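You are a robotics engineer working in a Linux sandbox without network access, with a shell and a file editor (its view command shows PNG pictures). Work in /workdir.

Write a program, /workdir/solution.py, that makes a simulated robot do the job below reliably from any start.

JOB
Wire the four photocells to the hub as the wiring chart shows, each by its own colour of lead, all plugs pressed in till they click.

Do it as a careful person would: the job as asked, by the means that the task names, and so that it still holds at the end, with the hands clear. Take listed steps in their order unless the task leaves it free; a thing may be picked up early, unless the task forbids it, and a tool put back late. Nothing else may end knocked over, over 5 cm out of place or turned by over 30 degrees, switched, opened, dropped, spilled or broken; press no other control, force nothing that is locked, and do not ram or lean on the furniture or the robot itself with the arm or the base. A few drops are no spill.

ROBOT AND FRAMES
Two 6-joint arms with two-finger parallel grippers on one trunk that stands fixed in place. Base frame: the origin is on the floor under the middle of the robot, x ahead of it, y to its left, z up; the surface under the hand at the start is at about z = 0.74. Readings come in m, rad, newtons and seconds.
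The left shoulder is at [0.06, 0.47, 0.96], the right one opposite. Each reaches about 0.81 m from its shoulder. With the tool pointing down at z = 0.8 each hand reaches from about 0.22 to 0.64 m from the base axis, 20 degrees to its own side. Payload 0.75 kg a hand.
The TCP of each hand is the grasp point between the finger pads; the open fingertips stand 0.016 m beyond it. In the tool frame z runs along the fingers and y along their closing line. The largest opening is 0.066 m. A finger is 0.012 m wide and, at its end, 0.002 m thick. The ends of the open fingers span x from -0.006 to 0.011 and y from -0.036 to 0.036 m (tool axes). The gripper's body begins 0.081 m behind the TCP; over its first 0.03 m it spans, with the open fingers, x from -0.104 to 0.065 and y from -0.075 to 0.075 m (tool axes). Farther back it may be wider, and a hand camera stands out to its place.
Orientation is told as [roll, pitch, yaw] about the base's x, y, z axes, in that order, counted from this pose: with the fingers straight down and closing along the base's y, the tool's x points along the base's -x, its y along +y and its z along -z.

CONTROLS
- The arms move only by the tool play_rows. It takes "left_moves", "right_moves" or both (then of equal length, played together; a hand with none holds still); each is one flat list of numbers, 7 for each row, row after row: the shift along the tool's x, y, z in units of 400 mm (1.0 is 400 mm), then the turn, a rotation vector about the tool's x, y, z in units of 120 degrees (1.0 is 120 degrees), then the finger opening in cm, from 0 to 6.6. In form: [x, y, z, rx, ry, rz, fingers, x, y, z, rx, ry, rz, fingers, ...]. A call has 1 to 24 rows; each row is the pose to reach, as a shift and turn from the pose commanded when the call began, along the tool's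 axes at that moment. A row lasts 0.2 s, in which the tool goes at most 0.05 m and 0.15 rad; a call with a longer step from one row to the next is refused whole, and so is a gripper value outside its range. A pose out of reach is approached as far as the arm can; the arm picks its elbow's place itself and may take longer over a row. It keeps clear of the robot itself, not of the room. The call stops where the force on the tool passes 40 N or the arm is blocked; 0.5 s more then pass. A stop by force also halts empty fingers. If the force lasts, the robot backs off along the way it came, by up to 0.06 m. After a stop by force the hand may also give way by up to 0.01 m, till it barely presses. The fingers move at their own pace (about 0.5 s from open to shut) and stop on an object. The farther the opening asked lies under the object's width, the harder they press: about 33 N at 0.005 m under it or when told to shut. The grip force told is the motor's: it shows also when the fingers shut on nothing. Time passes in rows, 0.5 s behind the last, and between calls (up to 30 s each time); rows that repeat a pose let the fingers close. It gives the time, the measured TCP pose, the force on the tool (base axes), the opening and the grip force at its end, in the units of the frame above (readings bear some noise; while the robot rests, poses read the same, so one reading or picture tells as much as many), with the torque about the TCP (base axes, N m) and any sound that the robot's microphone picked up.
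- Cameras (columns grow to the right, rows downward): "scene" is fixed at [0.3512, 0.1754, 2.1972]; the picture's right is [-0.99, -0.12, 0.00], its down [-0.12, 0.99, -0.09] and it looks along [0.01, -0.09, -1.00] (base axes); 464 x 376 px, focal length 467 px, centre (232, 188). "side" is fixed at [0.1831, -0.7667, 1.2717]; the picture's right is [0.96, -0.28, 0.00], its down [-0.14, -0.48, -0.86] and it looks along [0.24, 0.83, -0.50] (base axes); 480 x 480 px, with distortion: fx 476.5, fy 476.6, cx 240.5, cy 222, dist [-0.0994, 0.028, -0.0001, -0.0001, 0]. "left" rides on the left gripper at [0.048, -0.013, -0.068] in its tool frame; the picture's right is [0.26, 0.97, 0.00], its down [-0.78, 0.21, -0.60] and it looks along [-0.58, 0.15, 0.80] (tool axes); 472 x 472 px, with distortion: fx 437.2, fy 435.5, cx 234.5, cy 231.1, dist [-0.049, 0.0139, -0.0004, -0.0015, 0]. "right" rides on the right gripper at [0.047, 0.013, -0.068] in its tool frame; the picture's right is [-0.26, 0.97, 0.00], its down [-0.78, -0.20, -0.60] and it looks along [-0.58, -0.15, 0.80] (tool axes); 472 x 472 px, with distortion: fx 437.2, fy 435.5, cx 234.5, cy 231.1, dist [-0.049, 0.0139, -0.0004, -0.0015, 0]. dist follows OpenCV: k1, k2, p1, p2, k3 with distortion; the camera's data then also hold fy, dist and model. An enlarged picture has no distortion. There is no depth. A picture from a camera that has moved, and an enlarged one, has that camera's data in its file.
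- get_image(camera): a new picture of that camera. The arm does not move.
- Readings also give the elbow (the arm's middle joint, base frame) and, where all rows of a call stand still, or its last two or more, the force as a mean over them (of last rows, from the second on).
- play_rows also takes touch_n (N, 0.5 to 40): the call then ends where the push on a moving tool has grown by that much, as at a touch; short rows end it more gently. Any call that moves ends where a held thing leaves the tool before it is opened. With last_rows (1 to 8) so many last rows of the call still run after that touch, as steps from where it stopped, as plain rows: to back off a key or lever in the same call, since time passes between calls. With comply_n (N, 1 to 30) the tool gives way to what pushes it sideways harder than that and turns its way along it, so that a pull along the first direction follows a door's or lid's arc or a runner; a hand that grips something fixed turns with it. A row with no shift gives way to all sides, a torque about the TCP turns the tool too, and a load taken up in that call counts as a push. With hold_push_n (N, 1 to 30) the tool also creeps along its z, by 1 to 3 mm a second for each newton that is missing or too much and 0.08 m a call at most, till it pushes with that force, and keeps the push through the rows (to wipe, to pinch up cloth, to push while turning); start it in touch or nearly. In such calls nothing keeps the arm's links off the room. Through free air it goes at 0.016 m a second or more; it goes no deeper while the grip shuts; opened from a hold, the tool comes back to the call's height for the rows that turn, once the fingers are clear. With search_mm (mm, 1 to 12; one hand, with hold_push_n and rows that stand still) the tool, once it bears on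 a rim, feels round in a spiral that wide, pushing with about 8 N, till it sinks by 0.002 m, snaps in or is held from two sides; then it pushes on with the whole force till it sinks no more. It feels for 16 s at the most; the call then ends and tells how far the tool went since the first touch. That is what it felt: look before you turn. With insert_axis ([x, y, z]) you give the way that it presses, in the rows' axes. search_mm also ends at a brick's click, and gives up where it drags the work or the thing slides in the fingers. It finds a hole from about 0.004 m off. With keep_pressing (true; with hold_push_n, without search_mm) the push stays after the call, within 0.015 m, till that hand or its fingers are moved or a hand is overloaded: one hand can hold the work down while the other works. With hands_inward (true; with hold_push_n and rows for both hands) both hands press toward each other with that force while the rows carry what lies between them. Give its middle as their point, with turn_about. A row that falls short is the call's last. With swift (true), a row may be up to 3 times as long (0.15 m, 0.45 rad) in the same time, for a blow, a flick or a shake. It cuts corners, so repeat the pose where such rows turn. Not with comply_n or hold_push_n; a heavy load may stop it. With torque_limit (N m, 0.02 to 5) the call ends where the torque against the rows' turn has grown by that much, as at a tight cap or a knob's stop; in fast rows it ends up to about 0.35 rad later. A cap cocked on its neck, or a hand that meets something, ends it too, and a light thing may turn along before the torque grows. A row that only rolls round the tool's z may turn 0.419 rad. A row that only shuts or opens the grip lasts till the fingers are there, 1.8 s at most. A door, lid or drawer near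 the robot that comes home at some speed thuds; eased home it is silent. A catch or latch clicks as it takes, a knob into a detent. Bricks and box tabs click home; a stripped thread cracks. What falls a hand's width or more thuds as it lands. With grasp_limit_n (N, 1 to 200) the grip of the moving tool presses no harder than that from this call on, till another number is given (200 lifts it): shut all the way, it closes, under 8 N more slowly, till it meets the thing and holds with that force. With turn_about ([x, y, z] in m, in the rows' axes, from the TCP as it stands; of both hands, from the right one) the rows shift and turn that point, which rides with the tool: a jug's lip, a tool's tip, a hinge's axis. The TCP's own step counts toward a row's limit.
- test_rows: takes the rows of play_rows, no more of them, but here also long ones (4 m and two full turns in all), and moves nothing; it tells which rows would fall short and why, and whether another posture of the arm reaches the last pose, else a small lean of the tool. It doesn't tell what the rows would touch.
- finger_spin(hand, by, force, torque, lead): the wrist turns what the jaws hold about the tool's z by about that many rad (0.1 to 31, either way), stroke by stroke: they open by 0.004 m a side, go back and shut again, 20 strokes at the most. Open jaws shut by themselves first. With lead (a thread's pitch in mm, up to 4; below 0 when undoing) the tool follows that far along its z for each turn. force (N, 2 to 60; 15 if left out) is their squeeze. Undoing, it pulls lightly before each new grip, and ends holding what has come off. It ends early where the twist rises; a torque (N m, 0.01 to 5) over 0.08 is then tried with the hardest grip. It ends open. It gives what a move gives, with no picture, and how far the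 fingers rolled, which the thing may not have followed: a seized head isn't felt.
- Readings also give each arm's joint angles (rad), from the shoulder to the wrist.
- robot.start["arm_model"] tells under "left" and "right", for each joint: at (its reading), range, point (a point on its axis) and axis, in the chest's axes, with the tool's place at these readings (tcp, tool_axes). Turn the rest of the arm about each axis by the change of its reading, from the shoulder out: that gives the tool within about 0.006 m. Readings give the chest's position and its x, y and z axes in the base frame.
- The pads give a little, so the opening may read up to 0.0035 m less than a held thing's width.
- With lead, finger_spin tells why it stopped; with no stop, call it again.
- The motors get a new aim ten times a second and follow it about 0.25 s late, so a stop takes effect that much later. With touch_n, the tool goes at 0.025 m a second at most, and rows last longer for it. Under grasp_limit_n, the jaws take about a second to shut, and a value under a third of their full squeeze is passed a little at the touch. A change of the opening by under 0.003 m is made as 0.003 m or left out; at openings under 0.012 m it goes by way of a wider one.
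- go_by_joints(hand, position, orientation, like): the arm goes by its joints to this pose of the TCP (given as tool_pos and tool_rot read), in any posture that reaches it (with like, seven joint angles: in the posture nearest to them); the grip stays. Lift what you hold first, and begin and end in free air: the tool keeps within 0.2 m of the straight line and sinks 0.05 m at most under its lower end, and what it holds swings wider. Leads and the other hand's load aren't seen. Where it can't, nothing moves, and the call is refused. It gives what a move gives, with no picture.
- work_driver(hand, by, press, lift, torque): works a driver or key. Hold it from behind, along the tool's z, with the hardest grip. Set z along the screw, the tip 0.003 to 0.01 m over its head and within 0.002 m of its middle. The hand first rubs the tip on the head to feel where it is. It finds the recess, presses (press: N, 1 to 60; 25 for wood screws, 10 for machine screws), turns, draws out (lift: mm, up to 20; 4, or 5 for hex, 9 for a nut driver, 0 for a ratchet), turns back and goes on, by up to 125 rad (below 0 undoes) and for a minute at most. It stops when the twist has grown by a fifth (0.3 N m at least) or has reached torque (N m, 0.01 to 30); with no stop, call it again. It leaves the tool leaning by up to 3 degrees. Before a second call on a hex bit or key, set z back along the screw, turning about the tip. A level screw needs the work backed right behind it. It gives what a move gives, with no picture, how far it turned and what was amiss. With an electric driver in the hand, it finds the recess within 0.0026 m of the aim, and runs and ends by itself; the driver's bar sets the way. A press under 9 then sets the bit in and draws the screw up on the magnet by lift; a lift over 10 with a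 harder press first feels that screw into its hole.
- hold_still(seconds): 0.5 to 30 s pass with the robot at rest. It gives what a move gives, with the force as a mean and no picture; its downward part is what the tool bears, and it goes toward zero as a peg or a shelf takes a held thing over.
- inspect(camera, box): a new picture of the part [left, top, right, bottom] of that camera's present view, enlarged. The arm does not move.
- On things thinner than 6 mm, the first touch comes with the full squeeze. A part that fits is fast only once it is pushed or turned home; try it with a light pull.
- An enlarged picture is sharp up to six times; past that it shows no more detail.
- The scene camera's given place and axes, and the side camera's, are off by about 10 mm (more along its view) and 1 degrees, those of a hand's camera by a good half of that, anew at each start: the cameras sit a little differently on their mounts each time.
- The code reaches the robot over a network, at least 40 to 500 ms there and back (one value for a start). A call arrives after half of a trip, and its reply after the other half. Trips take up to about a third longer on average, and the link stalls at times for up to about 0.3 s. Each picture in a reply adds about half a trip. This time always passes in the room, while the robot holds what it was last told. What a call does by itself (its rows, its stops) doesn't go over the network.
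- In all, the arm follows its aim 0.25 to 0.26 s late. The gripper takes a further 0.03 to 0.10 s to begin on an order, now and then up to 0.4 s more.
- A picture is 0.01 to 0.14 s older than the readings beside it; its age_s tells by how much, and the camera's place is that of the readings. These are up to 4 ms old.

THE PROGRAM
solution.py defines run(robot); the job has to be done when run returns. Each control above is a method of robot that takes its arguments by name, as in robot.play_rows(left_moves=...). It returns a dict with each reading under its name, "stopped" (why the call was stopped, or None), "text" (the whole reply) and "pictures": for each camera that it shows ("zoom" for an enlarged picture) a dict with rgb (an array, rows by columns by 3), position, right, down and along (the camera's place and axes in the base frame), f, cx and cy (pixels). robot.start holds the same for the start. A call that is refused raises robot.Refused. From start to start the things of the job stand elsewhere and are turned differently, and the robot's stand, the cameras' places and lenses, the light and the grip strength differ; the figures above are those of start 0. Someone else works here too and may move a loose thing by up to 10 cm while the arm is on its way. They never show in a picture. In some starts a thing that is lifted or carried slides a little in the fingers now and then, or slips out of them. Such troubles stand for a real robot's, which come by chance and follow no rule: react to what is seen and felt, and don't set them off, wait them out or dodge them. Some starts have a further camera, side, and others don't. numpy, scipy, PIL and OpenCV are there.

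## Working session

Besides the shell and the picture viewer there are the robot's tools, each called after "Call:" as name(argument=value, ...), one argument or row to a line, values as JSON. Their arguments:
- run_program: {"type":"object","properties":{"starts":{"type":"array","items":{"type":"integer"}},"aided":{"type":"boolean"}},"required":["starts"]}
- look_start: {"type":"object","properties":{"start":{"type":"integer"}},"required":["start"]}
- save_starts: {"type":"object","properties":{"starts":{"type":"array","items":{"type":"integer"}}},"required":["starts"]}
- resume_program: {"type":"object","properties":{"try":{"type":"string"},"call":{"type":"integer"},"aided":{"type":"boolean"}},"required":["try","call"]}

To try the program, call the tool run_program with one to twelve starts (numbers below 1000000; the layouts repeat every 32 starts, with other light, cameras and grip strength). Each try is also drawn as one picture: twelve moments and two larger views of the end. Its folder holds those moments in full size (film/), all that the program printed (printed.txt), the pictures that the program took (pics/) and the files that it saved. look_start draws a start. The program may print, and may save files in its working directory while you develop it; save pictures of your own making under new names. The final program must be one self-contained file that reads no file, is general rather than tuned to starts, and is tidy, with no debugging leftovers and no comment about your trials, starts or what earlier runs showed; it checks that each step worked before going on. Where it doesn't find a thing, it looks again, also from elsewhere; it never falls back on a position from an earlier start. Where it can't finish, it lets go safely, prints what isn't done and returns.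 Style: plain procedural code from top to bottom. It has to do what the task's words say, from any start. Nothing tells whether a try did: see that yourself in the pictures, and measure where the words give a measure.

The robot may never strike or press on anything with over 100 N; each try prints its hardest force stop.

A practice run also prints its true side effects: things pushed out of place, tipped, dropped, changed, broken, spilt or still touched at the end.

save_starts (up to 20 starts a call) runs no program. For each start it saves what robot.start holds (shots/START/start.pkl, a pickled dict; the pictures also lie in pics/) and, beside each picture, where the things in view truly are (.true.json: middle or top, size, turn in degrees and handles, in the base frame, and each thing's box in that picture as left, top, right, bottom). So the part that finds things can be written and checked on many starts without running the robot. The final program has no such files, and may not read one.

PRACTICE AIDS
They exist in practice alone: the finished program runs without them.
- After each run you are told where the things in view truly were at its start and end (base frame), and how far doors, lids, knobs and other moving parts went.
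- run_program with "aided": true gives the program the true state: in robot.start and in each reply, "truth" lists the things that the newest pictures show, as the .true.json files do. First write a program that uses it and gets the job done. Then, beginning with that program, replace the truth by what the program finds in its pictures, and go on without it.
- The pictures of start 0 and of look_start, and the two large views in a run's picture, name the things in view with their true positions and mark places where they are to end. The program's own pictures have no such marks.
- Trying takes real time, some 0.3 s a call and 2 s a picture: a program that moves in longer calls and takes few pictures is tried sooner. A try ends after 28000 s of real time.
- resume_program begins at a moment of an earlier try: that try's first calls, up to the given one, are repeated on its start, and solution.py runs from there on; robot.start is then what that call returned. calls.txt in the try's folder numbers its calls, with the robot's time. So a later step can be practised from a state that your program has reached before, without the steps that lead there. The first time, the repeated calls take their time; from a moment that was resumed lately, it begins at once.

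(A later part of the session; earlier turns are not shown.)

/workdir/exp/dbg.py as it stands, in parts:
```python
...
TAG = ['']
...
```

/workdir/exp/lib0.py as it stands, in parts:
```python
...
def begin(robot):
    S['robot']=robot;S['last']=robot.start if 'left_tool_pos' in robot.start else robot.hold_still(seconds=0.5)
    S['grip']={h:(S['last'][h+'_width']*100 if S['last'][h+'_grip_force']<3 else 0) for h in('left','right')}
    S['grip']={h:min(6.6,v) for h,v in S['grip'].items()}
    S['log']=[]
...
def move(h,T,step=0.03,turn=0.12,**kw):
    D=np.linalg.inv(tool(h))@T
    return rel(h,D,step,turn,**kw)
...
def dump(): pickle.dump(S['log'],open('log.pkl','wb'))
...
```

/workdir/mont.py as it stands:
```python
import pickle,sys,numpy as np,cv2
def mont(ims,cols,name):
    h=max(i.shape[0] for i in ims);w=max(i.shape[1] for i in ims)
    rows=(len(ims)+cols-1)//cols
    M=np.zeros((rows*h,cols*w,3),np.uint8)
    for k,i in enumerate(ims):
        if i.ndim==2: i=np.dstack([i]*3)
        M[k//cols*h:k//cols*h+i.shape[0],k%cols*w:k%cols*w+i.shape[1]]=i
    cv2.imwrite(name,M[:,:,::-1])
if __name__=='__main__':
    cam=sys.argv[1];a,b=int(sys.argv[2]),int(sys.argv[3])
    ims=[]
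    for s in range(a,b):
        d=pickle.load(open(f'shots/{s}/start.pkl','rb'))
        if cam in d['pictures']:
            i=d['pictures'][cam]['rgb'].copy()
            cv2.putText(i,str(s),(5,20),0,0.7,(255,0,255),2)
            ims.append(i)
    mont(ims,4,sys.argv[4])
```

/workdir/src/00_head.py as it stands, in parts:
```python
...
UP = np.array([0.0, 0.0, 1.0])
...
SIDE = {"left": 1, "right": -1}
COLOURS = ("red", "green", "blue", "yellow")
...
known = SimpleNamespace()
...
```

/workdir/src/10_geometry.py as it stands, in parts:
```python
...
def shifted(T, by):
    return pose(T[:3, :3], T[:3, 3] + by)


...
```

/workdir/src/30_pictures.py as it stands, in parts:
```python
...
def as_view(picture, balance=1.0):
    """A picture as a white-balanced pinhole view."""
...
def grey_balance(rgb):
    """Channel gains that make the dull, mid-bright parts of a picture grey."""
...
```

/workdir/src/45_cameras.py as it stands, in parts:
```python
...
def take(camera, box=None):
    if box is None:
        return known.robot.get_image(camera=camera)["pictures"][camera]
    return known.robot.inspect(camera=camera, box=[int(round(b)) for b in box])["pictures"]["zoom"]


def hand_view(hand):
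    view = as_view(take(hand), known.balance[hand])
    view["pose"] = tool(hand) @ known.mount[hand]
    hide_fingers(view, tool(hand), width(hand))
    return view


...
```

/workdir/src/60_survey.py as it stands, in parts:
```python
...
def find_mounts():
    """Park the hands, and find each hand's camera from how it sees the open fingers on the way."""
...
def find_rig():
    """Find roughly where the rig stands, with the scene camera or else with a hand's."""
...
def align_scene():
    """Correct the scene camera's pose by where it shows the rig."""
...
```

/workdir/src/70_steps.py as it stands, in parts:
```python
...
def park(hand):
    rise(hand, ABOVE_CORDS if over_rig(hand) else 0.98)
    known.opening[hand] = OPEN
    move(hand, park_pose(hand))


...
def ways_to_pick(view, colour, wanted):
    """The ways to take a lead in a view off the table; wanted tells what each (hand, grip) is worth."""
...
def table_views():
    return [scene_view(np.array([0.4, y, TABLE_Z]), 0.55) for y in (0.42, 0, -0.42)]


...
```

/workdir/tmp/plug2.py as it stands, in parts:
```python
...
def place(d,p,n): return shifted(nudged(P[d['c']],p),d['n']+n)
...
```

```bash
cd /workdir && ls -la runs/037_start30 runs/037_start31 runs/037_start4 | head -70; cat exp/dbg.py; cat exp/job.py; cat dev.py; cat tb.sh tr.sh
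```

```text
runs/037_start30:
total 25608
drwxr-xr-x  2 agent agent     4096 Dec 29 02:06 .
drwxr-xr-x 92 agent agent     4096 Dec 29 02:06 ..
-rw-r--r--  1 agent agent    24312 Jan  1  1970 calls.txt
-rw-r--r--  1 agent agent  1050155 Jan  1  1970 film.png
-rw-r--r--  1 agent agent      250 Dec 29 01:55 printed.txt
-rw-r--r--  1 agent agent    89003 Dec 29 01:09 solution.py
-rw-r--r--  1 agent agent 12430916 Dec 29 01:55 state.pkl
-rw-r--r--  1 agent agent 12430065 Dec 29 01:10 state0.pkl
-rw-r--r--  1 agent agent   148362 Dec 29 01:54 steps.pkl
-rw-r--r--  1 agent agent    27169 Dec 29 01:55 trace.txt

runs/037_start31:
total 25624
drwxr-xr-x  2 agent agent     4096 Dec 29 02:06 .
drwxr-xr-x 92 agent agent     4096 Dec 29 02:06 ..
-rw-r--r--  1 agent agent    19293 Jan  1  1970 calls.txt
-rw-r--r--  1 agent agent  1092136 Jan  1  1970 film.png
-rw-r--r--  1 agent agent      185 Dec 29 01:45 printed.txt
-rw-r--r--  1 agent agent    89003 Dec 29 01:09 solution.py
-rw-r--r--  1 agent agent 12432601 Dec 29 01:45 state.pkl
-rw-r--r--  1 agent agent 12431810 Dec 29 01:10 state0.pkl
-rw-r--r--  1 agent agent   125191 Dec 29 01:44 steps.pkl
-rw-r--r--  1 agent agent    21962 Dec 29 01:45 trace.txt

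runs/037_start4:
total 25568
drwxr-xr-x  2 agent agent     4096 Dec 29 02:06 .
drwxr-xr-x 92 agent agent     4096 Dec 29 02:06 ..
-rw-r--r--  1 agent agent    18720 Jan  1  1970 calls.txt
-rw-r--r--  1 agent agent  1071875 Jan  1  1970 film.png
-rw-r--r--  1 agent agent       55 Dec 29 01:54 printed.txt
-rw-r--r--  1 agent agent    89003 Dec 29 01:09 solution.py
-rw-r--r--  1 agent agent 12429013 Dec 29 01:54 state.pkl
-rw-r--r--  1 agent agent 12428333 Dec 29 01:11 state0.pkl
-rw-r--r--  1 agent agent    91913 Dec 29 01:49 steps.pkl
-rw-r--r--  1 agent agent    26051 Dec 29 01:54 trace.txt


# ======== development helpers (not part of the final program)
import pickle, time, os
np.set_printoptions(precision=4, suppress=True, linewidth=200)
LOG = []
def truth(name, r=None):
    return [t for t in (r or known.last).get('truth', []) if t['name'] == name]
def true_plugs(c, r=None):
    out = []
    for t in truth(c + ' plug', r):
        yaw, tilt = np.radians([t.get('yaw', 0), t.get('tilt', 0)])
        out.append((np.array(t['centre']), t.get('yaw'), t.get('tilt')))
    return out
def say(h, tag=''):
    r = known.last; T = tool(h)
    print(tag, r['time_s'], T[:3, 3], 'z', T[:3, 2].round(3), 'F', r[h + '_ft_force'], 'w', r[h + '_width'], r[h + '_grip_force'], r['stopped'] or '')
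def extra(r=None):
    r = r or known.last
    log('   ', {k: v for k, v in r.items() if k not in ('text', 'truth', 'pictures', 'time_s', 'stopped') and not k.startswith(('left_', 'right_', 'chest')) and 'joints allow' not in k})
def snap(cam, box=None, tag=''):
    r = known.robot.inspect(camera=cam, box=[int(b) for b in box]) if box is not None else known.robot.get_image(camera=cam)
    p = r['pictures']['zoom' if box is not None else cam]
    LOG.append(dict(cam=cam, tag=tag, pic=p, truth=r.get('truth'), tool={h: tool(h) for h in SIDE}, width={h: width(h) for h in SIDE}))
    return r
def around(cam, X, size, tag=''):
    c = known.cams[cam]; d = np.array(X) - c['position']; z = d @ c['along']
    u = c['cx'] + c['f'] * (d @ c['right']) / z; v = c['cy'] + c['f'] * (d @ c['down']) / z
    H, W = c['rgb'].shape[:2]
    u = np.clip(u, size / 2, W - size / 2); v = np.clip(v, size / 2, H - size / 2)
    return snap(cam, [u - size / 2, v - size / 2, u + size / 2, v + size / 2], tag)
def dump():
    pickle.dump(LOG, open('log.pkl', 'wb'))
    save_state()
def save_state(name='state.pkl'):
    pickle.dump({k: v for k, v in vars(known).items() if k not in ('robot',)}, open(name, 'wb'))
def show_calibration():
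    log('rig', known.rig[:3, 3], turn_of(known.rig[:3, :3])[2], 'rms', calibrate(), 'sightings', len(known.sightings))
    for h in SIDE: log(h, np.degrees(known.offsets[h]).round(2), known.mount[h][:3, 3])
def resume(robot, path):
    vars(known).update(pickle.load(open(path, 'rb')))
    known.robot = robot
    rest()
OUT = open('trace.txt', 'w')
def log(*a):
    print(round(known.last['time_s']), *[np.round(x, 3) if isinstance(x, float) else x for x in a], file=OUT, flush=True)

TAG = ['']
_take = take
def take(camera, box=None):
    p = _take(camera, box)
    LOG.append(dict(cam=camera, tag=TAG[0], pic=dict(p, rgb=cv2.imencode('.png', p['rgb'])[1]), t=known.last['time_s'], tool={h: tool(h) for h in SIDE},
                    width={h: width(h) for h in SIDE}, held=dict(getattr(known, 'held', {})), seated=dict(known.seated)))
    return p
def snap(cam, tag=''):
    TAG[0]=tag; take(cam); TAG[0]=''
def look(h,place,tag):
    u=np.clip(project(dict(known.lens[h],pose=tool(h)@known.mount[h]),place+0.006*UP),80,390)
    TAG[0]='look '+tag; take(h,[*(u-80),*(u+80)]); TAG[0]=''
def shot(tag,span=0.45):
    TAG[0]='shot '+tag; scene_view(apply(known.rig,[0.05,0,0]),span); TAG[0]=''

STEPS = []
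_log = log
def log(*a):
    _log(*a)
    if a and a[0] in ('STEP', 'plug in', 'MARK'):
        STEPS.append(pickle.loads(pickle.dumps({k: v for k, v in vars(known).items() if k not in ('robot', 'lens', 'scene', 'last', 'sightings')} | dict(t=known.last['time_s']))))
        pickle.dump(STEPS, open('steps.pkl', 'wb'))
def resume_step(robot, run):
    """state0.pkl plus the last step's state before the moment resumed"""
    vars(known).update(pickle.load(open(f'/workdir/runs/{run}/state0.pkl', 'rb')))
    known.robot = robot; r = robot.hold_still(seconds=0.5)
    vars(known).update([s for s in pickle.load(open(f'/workdir/runs/{run}/steps.pkl', 'rb')) if s['t'] <= r['time_s']][-1])
    keep(r); save_state('state0.pkl')
_run = run
def run(robot):
    try:
        _run(robot)
    except Exception as e:
        import traceback; traceback.print_exc(file=OUT); print('CRASH',repr(e))
    finally:
        dump()
import glob,pickle,json,time
for f in sorted(glob.glob('/workdir/src/*.py')): exec(compile(open(f).read(),f,'exec'))
from mont import mont
np.set_printoptions(precision=4,suppress=True,linewidth=220)
def rtool(h,r): return pose(Rotation.from_euler('xyz',r[h+'_tool_rot']).as_matrix()@FINGERS_DOWN,r[h+'_tool_pos'])
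def draw(view,T,outline,im=None,k=1,col=(255,0,255)):
    if im is None: im=cv2.resize(np.clip(view['rgb'],0,255).astype('u1'),None,fx=k,fy=k,interpolation=cv2.INTER_CUBIC)
    px,n=edge_pixels(view,T,outline[0],outline[1])
    for p,d in zip((px+.5)*k-.5,n):
        if np.abs(p).max()<5000:
            cv2.line(im,tuple(np.round(p*16).astype(int)),tuple(np.round((p+3*d)*16).astype(int)),(0,255,255),1,cv2.LINE_AA,4)
            cv2.circle(im,tuple(np.round(p*16).astype(int)),14,col,-1,cv2.LINE_AA,4)
    return im
def logs(run):
    L=pickle.load(open(f'/workdir/runs/{run}/log.pkl','rb'))
    for e in L:
        if e['pic']['rgb'].ndim<3: e['pic']['rgb']=cv2.imdecode(e['pic']['rgb'],1)
    return L
def state(run): vars(known).update(pickle.load(open(f'/workdir/runs/{run}/state.pkl','rb')))
def log(*a): print(*a)
TAG=['']
import os
if os.path.exists('/workdir/tmp/a.png'): os.remove('/workdir/tmp/a.png')
#!/bin/sh
# tb.sh RUN : troubles of each start of a run
for d in runs/$1_start*; do printf "%s: " ${d#runs/}; grep -E "TROUBLE|FELT|no click|boot|ALL DONE|PULLED|Error|HEARD [^Ns]" $d/trace.txt | sed -E 's/\(the readings.*//; s/; the commanded.*//; s/ STOP None//' | cut -c1-110 | tr '\n' '|'; echo; done
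#!/bin/sh
# tr.sh RUN : short story of each start of a run
for d in runs/$1_start*; do echo "== $d"; grep -E "STEP|TROUBLE|CLICK|no click|boot|ALL DONE|STOP [a-zA-Z]{5}" $d/trace.txt | sed -E "s/\{'left': '?([A-Za-z]+)'?, 'right': '?([A-Za-z]+)'?\}/\1,\2/; s/\['//g; s/'\]//g; s/', '/+/g; s/\(the readings.*//; s/STEP //; s/None/-/g" | cut -c1-${W:-150} | tr '\n' '|' ; echo; done
```

```bash
cd /workdir && ./tr.sh 037_start30 2>/dev/null | head -120; ls shots/30 shots/30/pics
```

```text
== runs/037_start30_start*

shots/30:
pics
start.pkl

shots/30/pics:
000_left.json
000_left.png
000_left.true.json
000_right.json
000_right.png
000_right.true.json
000_scene.json
000_scene.png
000_scene.true.json
000_side.json
000_side.png
000_side.true.json
```

```bash
cd /workdir && grep -E "STEP|TROUBLE|CLICK|pick |drop|grip |lay|ALL DONE" runs/037_start30/trace.txt | grep -v "pick error" | cut -c1-170 | head -130
```

```text
76 STEP green ['left'] {'left': None, 'right': None} ['WIDE', 'port 1']
76 pick left plug [0.4144 0.3347 0.7463] [-0.9397 -0.342   0.    ] 1.9
90 pick left plug [0.4105 0.3335 0.7463] [-0.9397 -0.342   0.    ] 1.9
98 grip left plug 11.4 33.5
102 grip left plug 11.4 32.8
102 STEP green ['left'] {'left': 'plug', 'right': None} ['WIDE', 'port 1']
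119 grip left plug 11.4 32.9
120 grip left plug 11.4 33.2
122 grip left plug 11.4 33.1
126 grip left plug 11.4 32.7
127 grip left plug 11.4 33.0
130 grip left plug 11.4 32.9
132 grip left plug 11.4 32.9
132 drop plug [-0.0351  0.0225  0.3827]
136 grip right neck 2.0 33.3
136 STEP green ['left'] {'left': 'plug', 'right': 'neck'} ['WIDE', 'port 1']
156 grip left plug 11.4 33.1
178 CLICK WIDE [0. 0.] 0
188 STEP green ['left'] {'left': None, 'right': 'neck'} ['port 1']
199 grip right neck 2.0 33.1
200 grip right neck 2.0 32.8
204 grip right neck 2.0 32.9
205 grip right neck 2.0 32.9
208 grip right neck 2.0 33.5
210 grip right neck 2.0 32.7
210 drop neck [-0.0007 -0.0117  0.0661]
214 grip left plug 11.6 33.3
214 STEP green ['left'] {'left': 'plug', 'right': 'neck'} ['port 1']
228 grip left plug 11.6 32.8
245 CLICK port 1 [0. 0.] 0
258 grip left None 23.6 0.0
258 grip right None 66.0 0.1
267 STEP blue ['left', 'right'] {'left': None, 'right': None} ['PUSHER', 'port 6']
267 pick left neck [0.3368 0.5099 0.7425] [-0.9797 -0.2003 -0.    ] 2.0
275 pick left neck [0.3421 0.5105 0.7425] [-0.9736 -0.2282 -0.    ] 2.0
282 grip left neck 2.4 33.1
285 grip left neck 2.2 33.2
285 STEP blue ['left', 'right'] {'left': 'neck', 'right': None} ['PUSHER', 'port 6']
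301 grip left neck 2.2 32.6
303 grip left neck 2.2 33.3
305 grip left neck 2.2 32.8
307 grip left neck 2.2 33.2
311 grip left neck 2.2 32.9
312 grip left neck 2.2 33.2
315 grip left neck 2.2 32.4
317 grip left neck 2.2 33.3
317 drop neck [0.0046 0.0446 0.3652]
320 grip right plug 11.6 33.0
320 STEP blue ['left', 'right'] {'left': 'neck', 'right': 'plug'} ['PUSHER', 'port 6']
327 grip right plug 11.6 33.3
348 CLICK PUSHER [0. 0.] 0
358 STEP blue ['left', 'right'] {'left': 'neck', 'right': None} ['port 6']
369 grip left neck 2.4 32.6
372 grip left neck 2.4 33.5
377 grip left neck 2.4 33.0
380 grip left neck 2.4 33.5
386 grip left neck 2.4 33.0
389 grip left neck 2.4 33.2
395 grip left neck 2.4 33.1
397 grip left neck 2.4 32.8
399 grip left neck 2.4 33.1
401 grip left neck 2.4 32.9
401 drop neck [-0.0044  0.0103  0.0726]
406 grip right plug 11.4 32.7
406 STEP blue ['left', 'right'] {'left': 'neck', 'right': 'plug'} ['port 6']
409 STEP blue ['left', 'right'] {'left': 'neck', 'right': None} ['port 6']
416 grip left neck 2.4 32.8
419 grip left neck 2.4 32.5
422 grip left neck 2.4 32.9
425 grip left neck 2.4 32.8
430 grip left neck 2.4 33.1
434 grip left neck 2.4 33.2
439 grip left neck 2.4 33.0
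443 grip left neck 2.4 33.2
448 grip left neck 2.4 32.7
450 grip left neck 2.4 32.8
452 grip left neck 2.4 33.6
454 grip left neck 2.4 32.5
454 drop neck [-0.0043  0.0098  0.0727]
459 grip right plug 11.6 33.5
459 STEP blue ['left', 'right'] {'left': 'neck', 'right': 'plug'} ['port 6']
474 grip right plug 11.6 33.8
498 CLICK port 6 [0. 0.] 0
511 grip left None 66.0 0.1
511 grip right None 23.6 0.1
520 STEP red ['right', 'left'] {'left': None, 'right': None} ['OUTFEED', 'port 3']
520 pick right neck [ 0.361  -0.1464  0.7425] [-0.8037  0.5951 -0.    ] 2.0
529 pick right neck [ 0.3582 -0.1472  0.7425] [-0.7914  0.6113 -0.    ] 2.0
537 grip right neck 2.2 33.2
545 grip right neck 2.2 32.9
545 STEP red ['right', 'left'] {'left': None, 'right': 'neck'} ['OUTFEED', 'port 3']
577 grip right neck 2.2 32.9
579 grip right neck 2.2 33.1
581 grip right neck 2.2 33.2
583 grip right neck 2.2 33.4
587 grip right neck 2.2 32.3
589 grip right neck 2.2 32.9
592 grip right neck 2.2 32.9
593 grip right neck 2.2 33.2
593 drop neck [-0.0086 -0.0315  0.3726]
597 grip left plug 11.6 32.9
597 STEP red ['right', 'left'] {'left': 'plug', 'right': 'neck'} ['OUTFEED', 'port 3']
604 grip left plug 11.6 32.9
630 CLICK OUTFEED [0. 0.] 0
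641 STEP red ['left', 'right'] {'left': None, 'right': 'neck'} ['port 3']
651 grip right neck 2.2 32.8
654 grip right neck 2.2 32.5
658 grip right neck 2.2 33.3
660 grip right neck 2.2 32.7
662 grip right neck 2.2 33.3
664 grip right neck 2.2 32.6
666 grip right neck 2.2 33.0
668 grip right neck 2.2 32.4
670 grip right neck 2.2 32.8
672 grip right neck 2.2 33.3
675 grip right neck 2.2 33.4
677 grip right neck 2.2 32.9
678 grip right neck 2.2 33.3
683 grip right neck 2.2 33.3
685 grip right neck 2.2 33.6
685 drop neck [-0.0006 -0.0226  0.06  ]
689 grip left plug 11.6 33.2
689 STEP red ['left', 'right'] {'left': 'plug', 'right': 'neck'} ['port 3']
706 grip left plug 11.6 33.4
730 CLICK port 3 [0. 0.] 0
743 grip left None 23.6 0.0
743 grip right None 66.0 0.1
751 STEP yellow ['left'] {'left': None, 'right': None} ['LANE', 'port 5']
751 pick right neck [ 0.321  -0.1014  0.7425] [ 0.5459 -0.8378  0.    ] 2.0
764 pick right neck [ 0.3212 -0.0979  0.7425] [ 0.5141 -0.8577  0.    ] 2.0
```

```bash
cd /workdir && python -c "
from PIL import Image
import numpy as np
ims=[Image.open(f'shots/{s}/pics/000_scene.png').convert('RGB') for s in (30,31)]
print([i.size for i in ims])
W=sum(i.size[0] for i in ims)*2; H=max(i.size[1] for i in ims)*2
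o=Image.new('RGB',(W,H)); x=0
for i in ims:
    o.paste(i.resize((i.size[0]*2,i.size[1]*2),Image.BICUBIC),(x,0)); x+=i.size[0]*2
o.save('tmp/a.png')
"; cat shots/30/pics/000_scene.true.json | python -c "
import json,sys
for t in json.load(sys.stdin): print(t) if 'plug' in t.get('name','') or 'lead' in t.get('name','') else None" | cut -c1-250
```

```text
[(464, 376), (464, 376)]Traceback (most recent call last):
  File "<string>", line 3, in <module>
    for t in json.load(sys.stdin): print(t) if 'plug' in t.get('name','') or 'lead' in t.get('name','') else None
                                                         ^^^^^
AttributeError: 'str' object has no attribute 'get'
```

View /workdir/tmp/a.png

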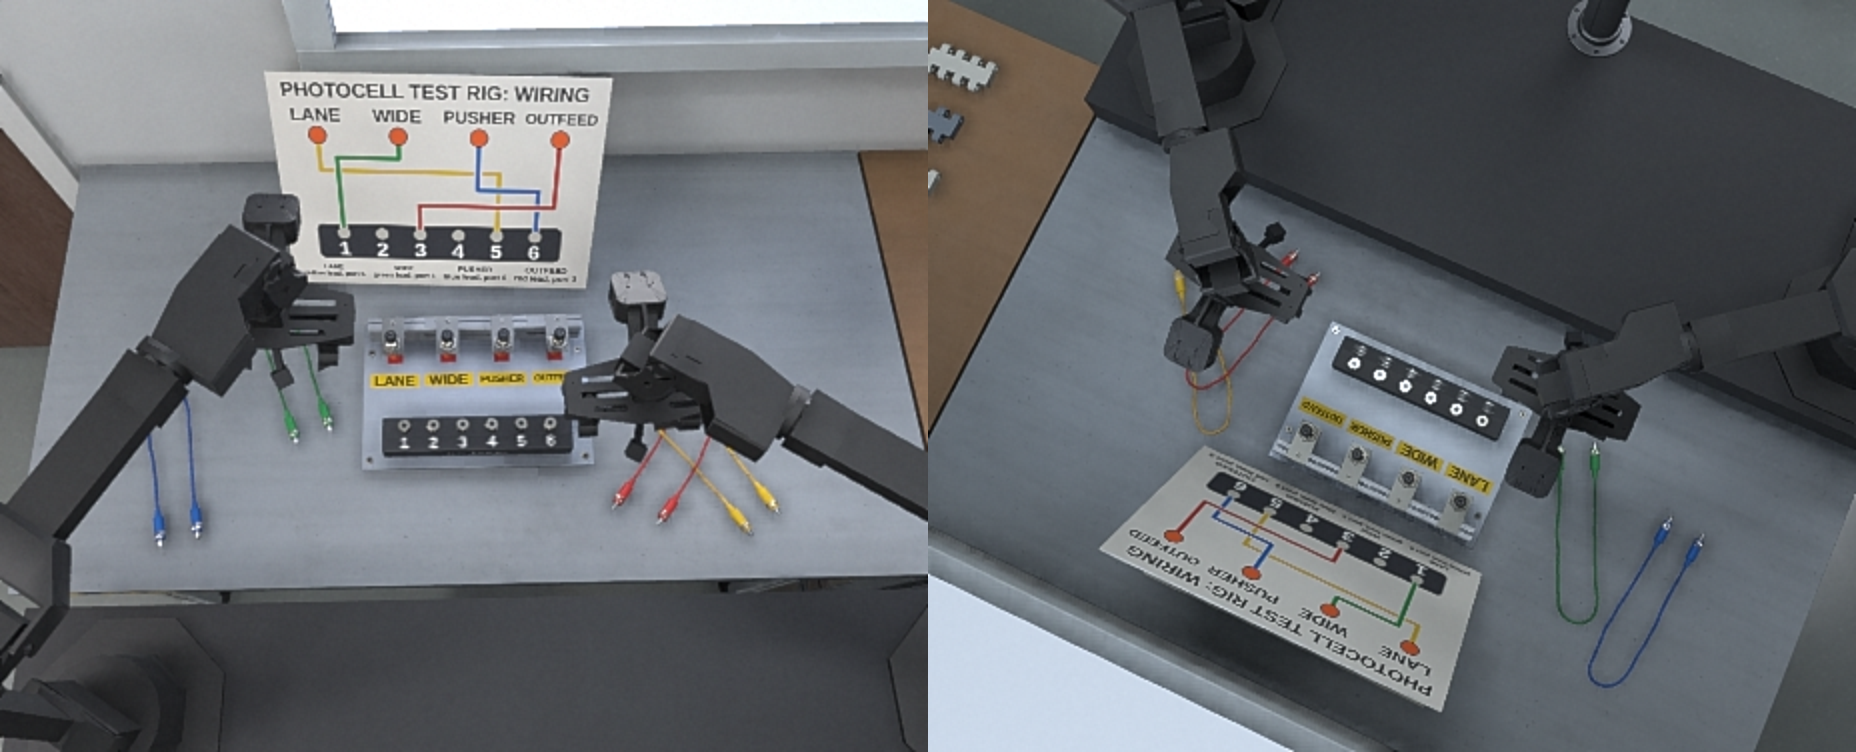

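```bash
cd /workdir && for s in 30 31; do echo == $s; grep -E "STEP (yellow|red)|TROUBLE|CLICK|pick [lr]|drop|lay|ALL DONE" runs/037_start$s/trace.txt | grep -v "pick error" | sed -E "s/\{'left': '?([A-Za-z]+)'?, 'right': '?([A-Za-z]+)'?\}/\1,\2/" | awk '$1>500' | cut -c1-130; done; python - <<'E'
import json
d=json.load(open('/workdir/shots/30/pics/000_scene.true.json'))
print(type(d), list(d)[:5] if isinstance(d,dict) else '')
E
```

```text
== 30
520 STEP red ['right', 'left'] None,None ['OUTFEED', 'port 3']
520 pick right neck [ 0.361  -0.1464  0.7425] [-0.8037  0.5951 -0.    ] 2.0
529 pick right neck [ 0.3582 -0.1472  0.7425] [-0.7914  0.6113 -0.    ] 2.0
545 STEP red ['right', 'left'] None,neck ['OUTFEED', 'port 3']
593 drop neck [-0.0086 -0.0315  0.3726]
597 STEP red ['right', 'left'] plug,neck ['OUTFEED', 'port 3']
630 CLICK OUTFEED [0. 0.] 0
641 STEP red ['left', 'right'] None,neck ['port 3']
685 drop neck [-0.0006 -0.0226  0.06  ]
689 STEP red ['left', 'right'] plug,neck ['port 3']
730 CLICK port 3 [0. 0.] 0
751 STEP yellow ['left'] None,None ['LANE', 'port 5']
751 pick right neck [ 0.321  -0.1014  0.7425] [ 0.5459 -0.8378  0.    ] 2.0
764 pick right neck [ 0.3212 -0.0979  0.7425] [ 0.5141 -0.8577  0.    ] 2.0
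780 STEP yellow ['left'] None,neck ['LANE', 'port 5']
828 TROUBLE no yellow plug hangs in view
837 STEP yellow ['left'] None,neck ['LANE', 'port 5']
873 TROUBLE no yellow plug hangs in view
882 STEP yellow ['left'] None,neck ['LANE', 'port 5']
918 TROUBLE no yellow plug hangs in view
926 STEP yellow ['left'] None,neck ['LANE', 'port 5']
962 TROUBLE no yellow plug hangs in view
975 lay [ 0.3    -0.4     0.7463] [-1.  0.  0.]
994 STEP yellow ['left'] None,None ['LANE', 'port 5']
994 pick right cord [ 0.343  -0.4056  0.7425] [-0.9999  0.0112 -0.    ] 0.93
1000 pick right cord [ 0.3494 -0.403   0.7425] [-0.999  0.045 -0.   ] 0.928
1011 STEP yellow ['left'] None,cord ['LANE', 'port 5']
1044 TROUBLE no yellow plug hangs in view
1053 STEP yellow ['left'] None,cord ['LANE', 'port 5']
1084 TROUBLE no yellow plug hangs in view
1093 STEP yellow ['left'] None,cord ['LANE', 'port 5']
1124 TROUBLE no yellow plug hangs in view
1132 STEP yellow ['left'] None,cord ['LANE', 'port 5']
1164 TROUBLE no yellow plug hangs in view
1177 lay [ 0.3    -0.4     0.7463] [-1.  0.  0.]
1195 STEP yellow ['left'] None,None ['LANE', 'port 5']
1195 pick right neck [ 0.3736 -0.4034  0.7425] [-1.     -0.0094 -0.    ] 2.0
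1202 pick right neck [ 0.3876 -0.3998  0.7425] [-0.9959  0.0906 -0.    ] 2.0
1212 STEP yellow ['left'] None,neck ['LANE', 'port 5']
1246 TROUBLE no yellow plug hangs in view
1255 STEP yellow ['left'] None,neck ['LANE', 'port 5']
1291 TROUBLE no yellow plug hangs in view
1300 STEP yellow ['left'] None,neck ['LANE', 'port 5']
1336 TROUBLE no yellow plug hangs in view
1344 STEP yellow ['left'] None,neck ['LANE', 'port 5']
1381 TROUBLE no yellow plug hangs in view
1394 lay [ 0.3    -0.4     0.7463] [-1.  0.  0.]
1411 STEP yellow ['left'] None,None ['LANE', 'port 5']
1411 pick right cord [ 0.4128 -0.4197  0.7425] [-0.9929  0.1189 -0.    ] 0.801
1418 pick right cord [ 0.422  -0.4175  0.7425] [-0.991   0.1335 -0.    ] 0.79
1430 STEP yellow ['left'] None,cord ['LANE', 'port 5']
1462 drop cord [ 0.0024 -0.0405  0.2939]
1466 STEP yellow ['left'] plug,cord ['LANE', 'port 5']
1477 STEP yellow ['left'] plug,None ['LANE', 'port 5']
1502 drop plug [-0.0075  0.0278  0.3692]
1508 STEP yellow ['left'] plug,neck ['LANE', 'port 5']
1552 CLICK LANE [0. 0.] 0
1562 STEP yellow ['left', 'right'] None,neck ['port 5']
1595 drop neck [-0.002   0.0033  0.0657]
1598 STEP yellow ['left', 'right'] plug,neck ['port 5']
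1643 CLICK port 5 [0. 0.] 0
1664 ALL DONE
== 31
527 CLICK OUTFEED [0. 0.] 0
537 STEP red ['left', 'right'] neck,None ['port 3']
558 drop neck [0.0023 0.0012 0.0668]
562 STEP red ['left', 'right'] neck,plug ['port 3']
594 CLICK port 3 [0. 0.] 0
615 STEP yellow ['left', 'right'] None,None ['LANE', 'port 5']
615 pick right neck [ 0.3156 -0.3013  0.7425] [-0.5099 -0.8602 -0.    ] 2.0
623 pick right neck [ 0.3174 -0.2993  0.7425] [-0.5434 -0.8395 -0.    ] 2.0
632 STEP yellow ['left', 'right'] None,neck ['LANE', 'port 5']
663 TROUBLE no yellow plug hangs in view
671 STEP yellow ['left', 'right'] None,neck ['LANE', 'port 5']
705 TROUBLE no yellow plug hangs in view
714 STEP yellow ['left', 'right'] None,neck ['LANE', 'port 5']
749 TROUBLE no yellow plug hangs in view
757 STEP yellow ['left', 'right'] None,neck ['LANE', 'port 5']
792 TROUBLE no yellow plug hangs in view
804 lay [ 0.3    -0.4     0.7463] [-1.  0.  0.]
821 STEP yellow ['left', 'right'] None,None ['LANE', 'port 5']
821 pick right neck [ 0.3486 -0.4035  0.7425] [-0.9999  0.016  -0.    ] 2.0
828 pick right neck [ 0.3544 -0.4025  0.7425] [-0.9999  0.0138 -0.    ] 2.0
839 STEP yellow ['left', 'right'] None,neck ['LANE', 'port 5']
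871 TROUBLE no yellow plug hangs in view
879 STEP yellow ['left', 'right'] None,neck ['LANE', 'port 5']
914 TROUBLE no yellow plug hangs in view
922 STEP yellow ['left', 'right'] None,neck ['LANE', 'port 5']
956 TROUBLE no yellow plug hangs in view
965 STEP yellow ['left', 'right'] None,neck ['LANE', 'port 5']
999 TROUBLE no yellow plug hangs in view
1012 lay [ 0.3    -0.4     0.7463] [-1.  0.  0.]
1028 STEP yellow ['left', 'right'] None,None ['LANE', 'port 5']
1028 pick right plug [ 0.2999 -0.4102  0.7463] [-0.9848 -0.1736  0.    ] 1.9
1035 pick right cord [ 0.4061 -0.3882  0.7425] [-0.9741 -0.226  -0.    ] 0.809
1045 STEP yellow ['left', 'right'] None,cord ['LANE', 'port 5']
1076 drop cord [-0.0112 -0.0334  0.319 ]
1079 STEP yellow ['left', 'right'] plug,cord ['LANE', 'port 5']
1090 STEP yellow ['left', 'right'] plug,None ['LANE', 'port 5']
1112 drop plug [0.0153 0.0082 0.369 ]
1126 STEP yellow ['left', 'right'] plug,neck ['LANE', 'port 5']
1156 CLICK LANE [0. 0.] 0
1167 STEP yellow ['left', 'right'] None,neck ['port 5']
1187 drop neck [-0.0041 -0.0148  0.0688]
1191 STEP yellow ['left', 'right'] plug,neck ['port 5']
1228 CLICK port 5 [0. 0.] 0
1250 ALL DONE
<class 'dict'> ['time_s', 'things']
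```

```bash
cd /workdir && python - <<'E'
import json,glob
d=json.load(open('/workdir/shots/30/pics/000_scene.true.json'))
for t in d['things']: print({k:(v if not isinstance(v,list) else v) for k,v in t.items()}) if ('plug' in t['name'] or 'lead' in t['name']) else None
E
ls -la runs/*/log.pkl 2>/dev/null | head -40; df -h . | tail -1
```

```text
{'name': 'yellow lead', 'centre': [0.393, -0.207, 0.745], 'corners': [[0.294, -0.245, 0.746], [0.322, -0.285, 0.746], [0.475, -0.17, 0.742], [0.454, -0.145, 0.745]], 'top_z': 0.747, 'box': [329, 215, 378, 253]}
{'name': 'yellow plug', 'centre': [0.275, -0.257, 0.746], 'size': [0.013, 0.013, 0.05], 'yaw': -57.0, 'tilt': 90, 'foot_top_z': [0.739, 0.754], 'box': [363, 252, 377, 268]}
{'name': 'yellow plug', 'centre': [0.303, -0.297, 0.746], 'size': [0.013, 0.013, 0.05], 'yaw': -58.0, 'tilt': 90, 'foot_top_z': [0.739, 0.753], 'box': [377, 241, 390, 257]}
{'name': 'green lead', 'centre': [0.539, 0.35, 0.743], 'corners': [[0.434, 0.338, 0.746], [0.45, 0.293, 0.746], [0.626, 0.364, 0.742], [0.617, 0.397, 0.742]], 'top_z': 0.747, 'box': [133, 165, 161, 206]}
{'name': 'green plug', 'centre': [0.412, 0.33, 0.746], 'size': [0.013, 0.013, 0.05], 'yaw': -70.0, 'tilt': 90, 'foot_top_z': [0.74, 0.753], 'box': [142, 205, 150, 222]}
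{'name': 'green plug', 'centre': [0.428, 0.285, 0.746], 'size': [0.013, 0.013, 0.05], 'yaw': -70.0, 'tilt': 90, 'foot_top_z': [0.74, 0.753], 'box': [159, 199, 167, 216]}
{'name': 'blue lead', 'centre': [0.408, 0.496, 0.743], 'corners': [[0.302, 0.498, 0.746], [0.312, 0.451, 0.746], [0.499, 0.497, 0.742], [0.489, 0.528, 0.742]], 'top_z': 0.747, 'box': [74, 199, 98, 255]}
{'name': 'blue plug', 'centre': [0.28, 0.494, 0.746], 'size': [0.013, 0.013, 0.05], 'yaw': -78.0, 'tilt': 90, 'foot_top_z': [0.74, 0.753], 'box': [77, 255, 83, 274]}
{'name': 'blue plug', 'centre': [0.29, 0.447, 0.746], 'size': [0.013, 0.013, 0.05], 'yaw': -78.0, 'tilt': 90, 'foot_top_z': [0.74, 0.753], 'box': [95, 250, 101, 269]}
{'name': 'red lead', 'centre': [0.405, -0.207, 0.745], 'corners': [[0.308, -0.179, 0.748], [0.468, -0.263, 0.743], [0.487, -0.237, 0.747], [0.33, -0.123, 0.746]], 'top_z': 0.748, 'box': [317, 215, 355, 247]}
{'name': 'red plug', 'centre': [0.312, -0.109, 0.746], 'size': [0.013, 0.013, 0.05], 'yaw': -129.0, 'tilt': 90, 'foot_top_z': [0.739, 0.754], 'box': [306, 239, 318, 255]}
{'name': 'red plug', 'centre': [0.291, -0.165, 0.747], 'size': [0.013, 0.013, 0.05], 'yaw': -129.0, 'tilt': 88, 'foot_top_z': [0.739, 0.755], 'box': [328, 247, 340, 263]}
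-rw-r--r-- 1 agent agent  8728975 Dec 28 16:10 runs/004_start0/log.pkl
-rw-r--r-- 1 agent agent  6812520 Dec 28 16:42 runs/005_start0/log.pkl
-rw-r--r-- 1 agent agent 12048744 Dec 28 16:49 runs/006_start0/log.pkl
-rw-r--r-- 1 agent agent 12725203 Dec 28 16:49 runs/006_start1/log.pkl
-rw-r--r-- 1 agent agent 13392417 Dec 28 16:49 runs/006_start19/log.pkl
-rw-r--r-- 1 agent agent 13398086 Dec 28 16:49 runs/006_start2/log.pkl
-rw-r--r-- 1 agent agent 13398008 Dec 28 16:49 runs/006_start3/log.pkl
-rw-r--r-- 1 agent agent 13393978 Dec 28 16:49 runs/006_start4/log.pkl
-rw-r--r-- 1 agent agent 13389198 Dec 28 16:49 runs/006_start5/log.pkl
-rw-r--r-- 1 agent agent 13390673 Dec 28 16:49 runs/006_start8/log.pkl
-rw-r--r-- 1 agent agent   526149 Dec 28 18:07 runs/007_start0/log.pkl
-rw-r--r-- 1 agent agent   526670 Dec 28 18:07 runs/007_start1/log.pkl
-rw-r--r-- 1 agent agent   526671 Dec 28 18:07 runs/007_start2/log.pkl
-rw-r--r-- 1 agent agent  8527172 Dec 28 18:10 runs/008_start0/log.pkl
-rw-r--r-- 1 agent agent 20379723 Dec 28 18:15 runs/009_start0/log.pkl
-rw-r--r-- 1 agent agent        5 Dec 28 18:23 runs/010_start0/log.pkl
-rw-r--r-- 1 agent agent  1342478 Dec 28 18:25 runs/011_start0/log.pkl
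-rw-r--r-- 1 agent agent 17421473 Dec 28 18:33 runs/012_start0/log.pkl
-rw-r--r-- 1 agent agent 24176357 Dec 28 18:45 runs/014_start0/log.pkl
-rw-r--r-- 1 agent agent 23947783 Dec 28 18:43 runs/014_start2/log.pkl
-rw-r--r-- 1 agent agent 29509981 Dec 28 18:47 runs/014_start3/log.pkl
-rw-r--r-- 1 agent agent 35068090 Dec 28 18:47 runs/014_start9/log.pkl
-rw-r--r-- 1 agent agent  1332401 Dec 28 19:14 runs/019_start3/log.pkl
-rw-r--r-- 1 agent agent  9809220 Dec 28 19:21 runs/020_start0/log.pkl
-rw-r--r-- 1 agent agent 13394270 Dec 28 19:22 runs/020_start2/log.pkl
-rw-r--r-- 1 agent agent 17557888 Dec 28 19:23 runs/020_start3/log.pkl
-rw-r--r-- 1 agent agent  8531572 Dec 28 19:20 runs/020_start5/log.pkl
-rw-r--r-- 1 agent agent  2547746 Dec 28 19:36 runs/021_start3/log.pkl
-rw-r--r-- 1 agent agent   915178 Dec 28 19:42 runs/022_start3/log.pkl
-rw-r--r-- 1 agent agent 13054719 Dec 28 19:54 runs/023_start0/log.pkl
-rw-r--r-- 1 agent agent 29367593 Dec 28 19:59 runs/023_start1/log.pkl
-rw-r--r-- 1 agent agent 34375230 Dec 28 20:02 runs/023_start2/log.pkl
-rw-r--r-- 1 agent agent 21264486 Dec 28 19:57 runs/023_start3/log.pkl
-rw-r--r-- 1 agent agent   570808 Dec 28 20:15 runs/024_start1/log.pkl
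-rw-r--r-- 1 agent agent  2472361 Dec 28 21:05 runs/026_start6/log.pkl
-rw-r--r-- 1 agent agent  3410419 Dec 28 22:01 runs/027_start10/log.pkl
-rw-r--r-- 1 agent agent  6070211 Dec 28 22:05 runs/028_start6/log.pkl
-rw-r--r-- 1 agent agent  9409318 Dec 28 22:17 runs/029_start17/log.pkl
-rw-r--r-- 1 agent agent  6371658 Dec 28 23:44 runs/030_start12/log.pkl
-rw-r--r-- 1 agent agent  1076414 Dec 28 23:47 runs/031_start12/log.pkl
/dev/vda        252G  4.1G   78G   6% /
```

```bash
cd /workdir && python - <<'E'
import json,glob,itertools,numpy as np,cv2
for s in range(32):
    things={}
    plugs={}
    for f in glob.glob(f'shots/{s}/pics/*.true.json'):
        for t in json.load(open(f))['things']:
            if 'lead' in t['name']: things[t['name']]=np.array(t['corners'])[:,:2]
            if 'plug' in t['name']: plugs.setdefault(t['name'].split()[0],set()).add(tuple(t['centre'][:2]))
    masks={}
    for n,c in things.items():
        m=np.zeros((500,800),'u1'); pts=np.r_[c,np.array(list(plugs.get(n.split()[0],[]))).reshape(-1,2)]
        cv2.fillConvexPoly(m,cv2.convexHull(np.round(np.c_[(pts[:,1]+.8)*500,pts[:,0]*500]).astype('i4')),1)
        masks[n.split()[0]]=m
    out=[]
    for a,b in itertools.combinations(masks,2):
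        d=cv2.distanceTransform(1-masks[a],cv2.DIST_L2,5)[masks[b]>0].min()*2
        if d<25: out.append(f'{a}-{b} gap {d:.0f} overlap {(masks[a]&masks[b]).sum()*4}')
    print(s,len(things),out)
E
```

```text
0 4 []
1 4 ['yellow-red gap 10 overlap 0']
2 4 []
3 4 ['green-blue gap 12 overlap 0']
4 4 []
5 4 ['green-blue gap 12 overlap 0']
6 4 ['green-blue gap 0 overlap 2104']
7 4 []
8 4 []
9 4 ['green-blue gap 6 overlap 0']
10 4 ['yellow-red gap 0 overlap 28']
11 4 ['yellow-red gap 0 overlap 1480']
12 4 []
13 4 []
14 4 ['yellow-red gap 17 overlap 0', 'green-blue gap 12 overlap 0']
15 4 ['green-blue gap 16 overlap 0']
16 4 ['yellow-red gap 24 overlap 0']
17 4 []
18 4 ['green-blue gap 18 overlap 0']
19 4 ['yellow-red gap 0 overlap 324']
20 4 []
21 4 ['yellow-red gap 20 overlap 0']
22 4 ['yellow-red gap 25 overlap 0']
23 4 []
24 4 ['yellow-red gap 6 overlap 0']
25 4 []
26 4 []
27 4 []
28 4 []
29 4 []
30 4 ['yellow-red gap 0 overlap 2272']
31 4 ['yellow-red gap 0 overlap 1716']
```

```bash
cd /workdir
cat > exp/e18.py <<'E'
def run(robot):
    begin(robot)
    find_mounts()
    picture = take("scene")
    known.balance["scene"] = grey_balance(picture["rgb"])
    known.scene = as_view(picture, known.balance["scene"])
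    find_rig()
    align_scene()
    TAG[0] = "table"
    views = table_views()
    TAG[0] = "hand"
    for colour in COLOURS:
        wanted = {(hand, "neck"): 0 for hand in SIDE}
        way = max([w for v in views for w in ways_to_pick(v, colour, wanted)], key=lambda w: w.rating, default=None)
        if way:
            above = shifted(way.grasp, 0.04 * way.place[:3, 2] + 0.09 * UP)
            move(way.hand, shifted(above, 0.1 * UP)); move(way.hand, above)
            TAG[0] = "hand " + colour
            hand_view(way.hand)
            park(way.hand)
    dump()
E
./build.sh exp/e18.py; cat build.sh
```

```text
1942 solution.py
#!/bin/sh
# ./build.sh            -> final solution.py from src/ (lines ending in #D are dropped)
# ./build.sh exp/x.py   -> src/ + debugging helpers + experiment
cd /workdir
if [ $# -eq 0 ]; then cat src/*.py | grep -v '#D$' > solution.py; else cat src/*.py exp/dbg.py "$@" > solution.py; fi
python -c "import ast;ast.parse(open('solution.py').read())"; wc -l solution.py
```

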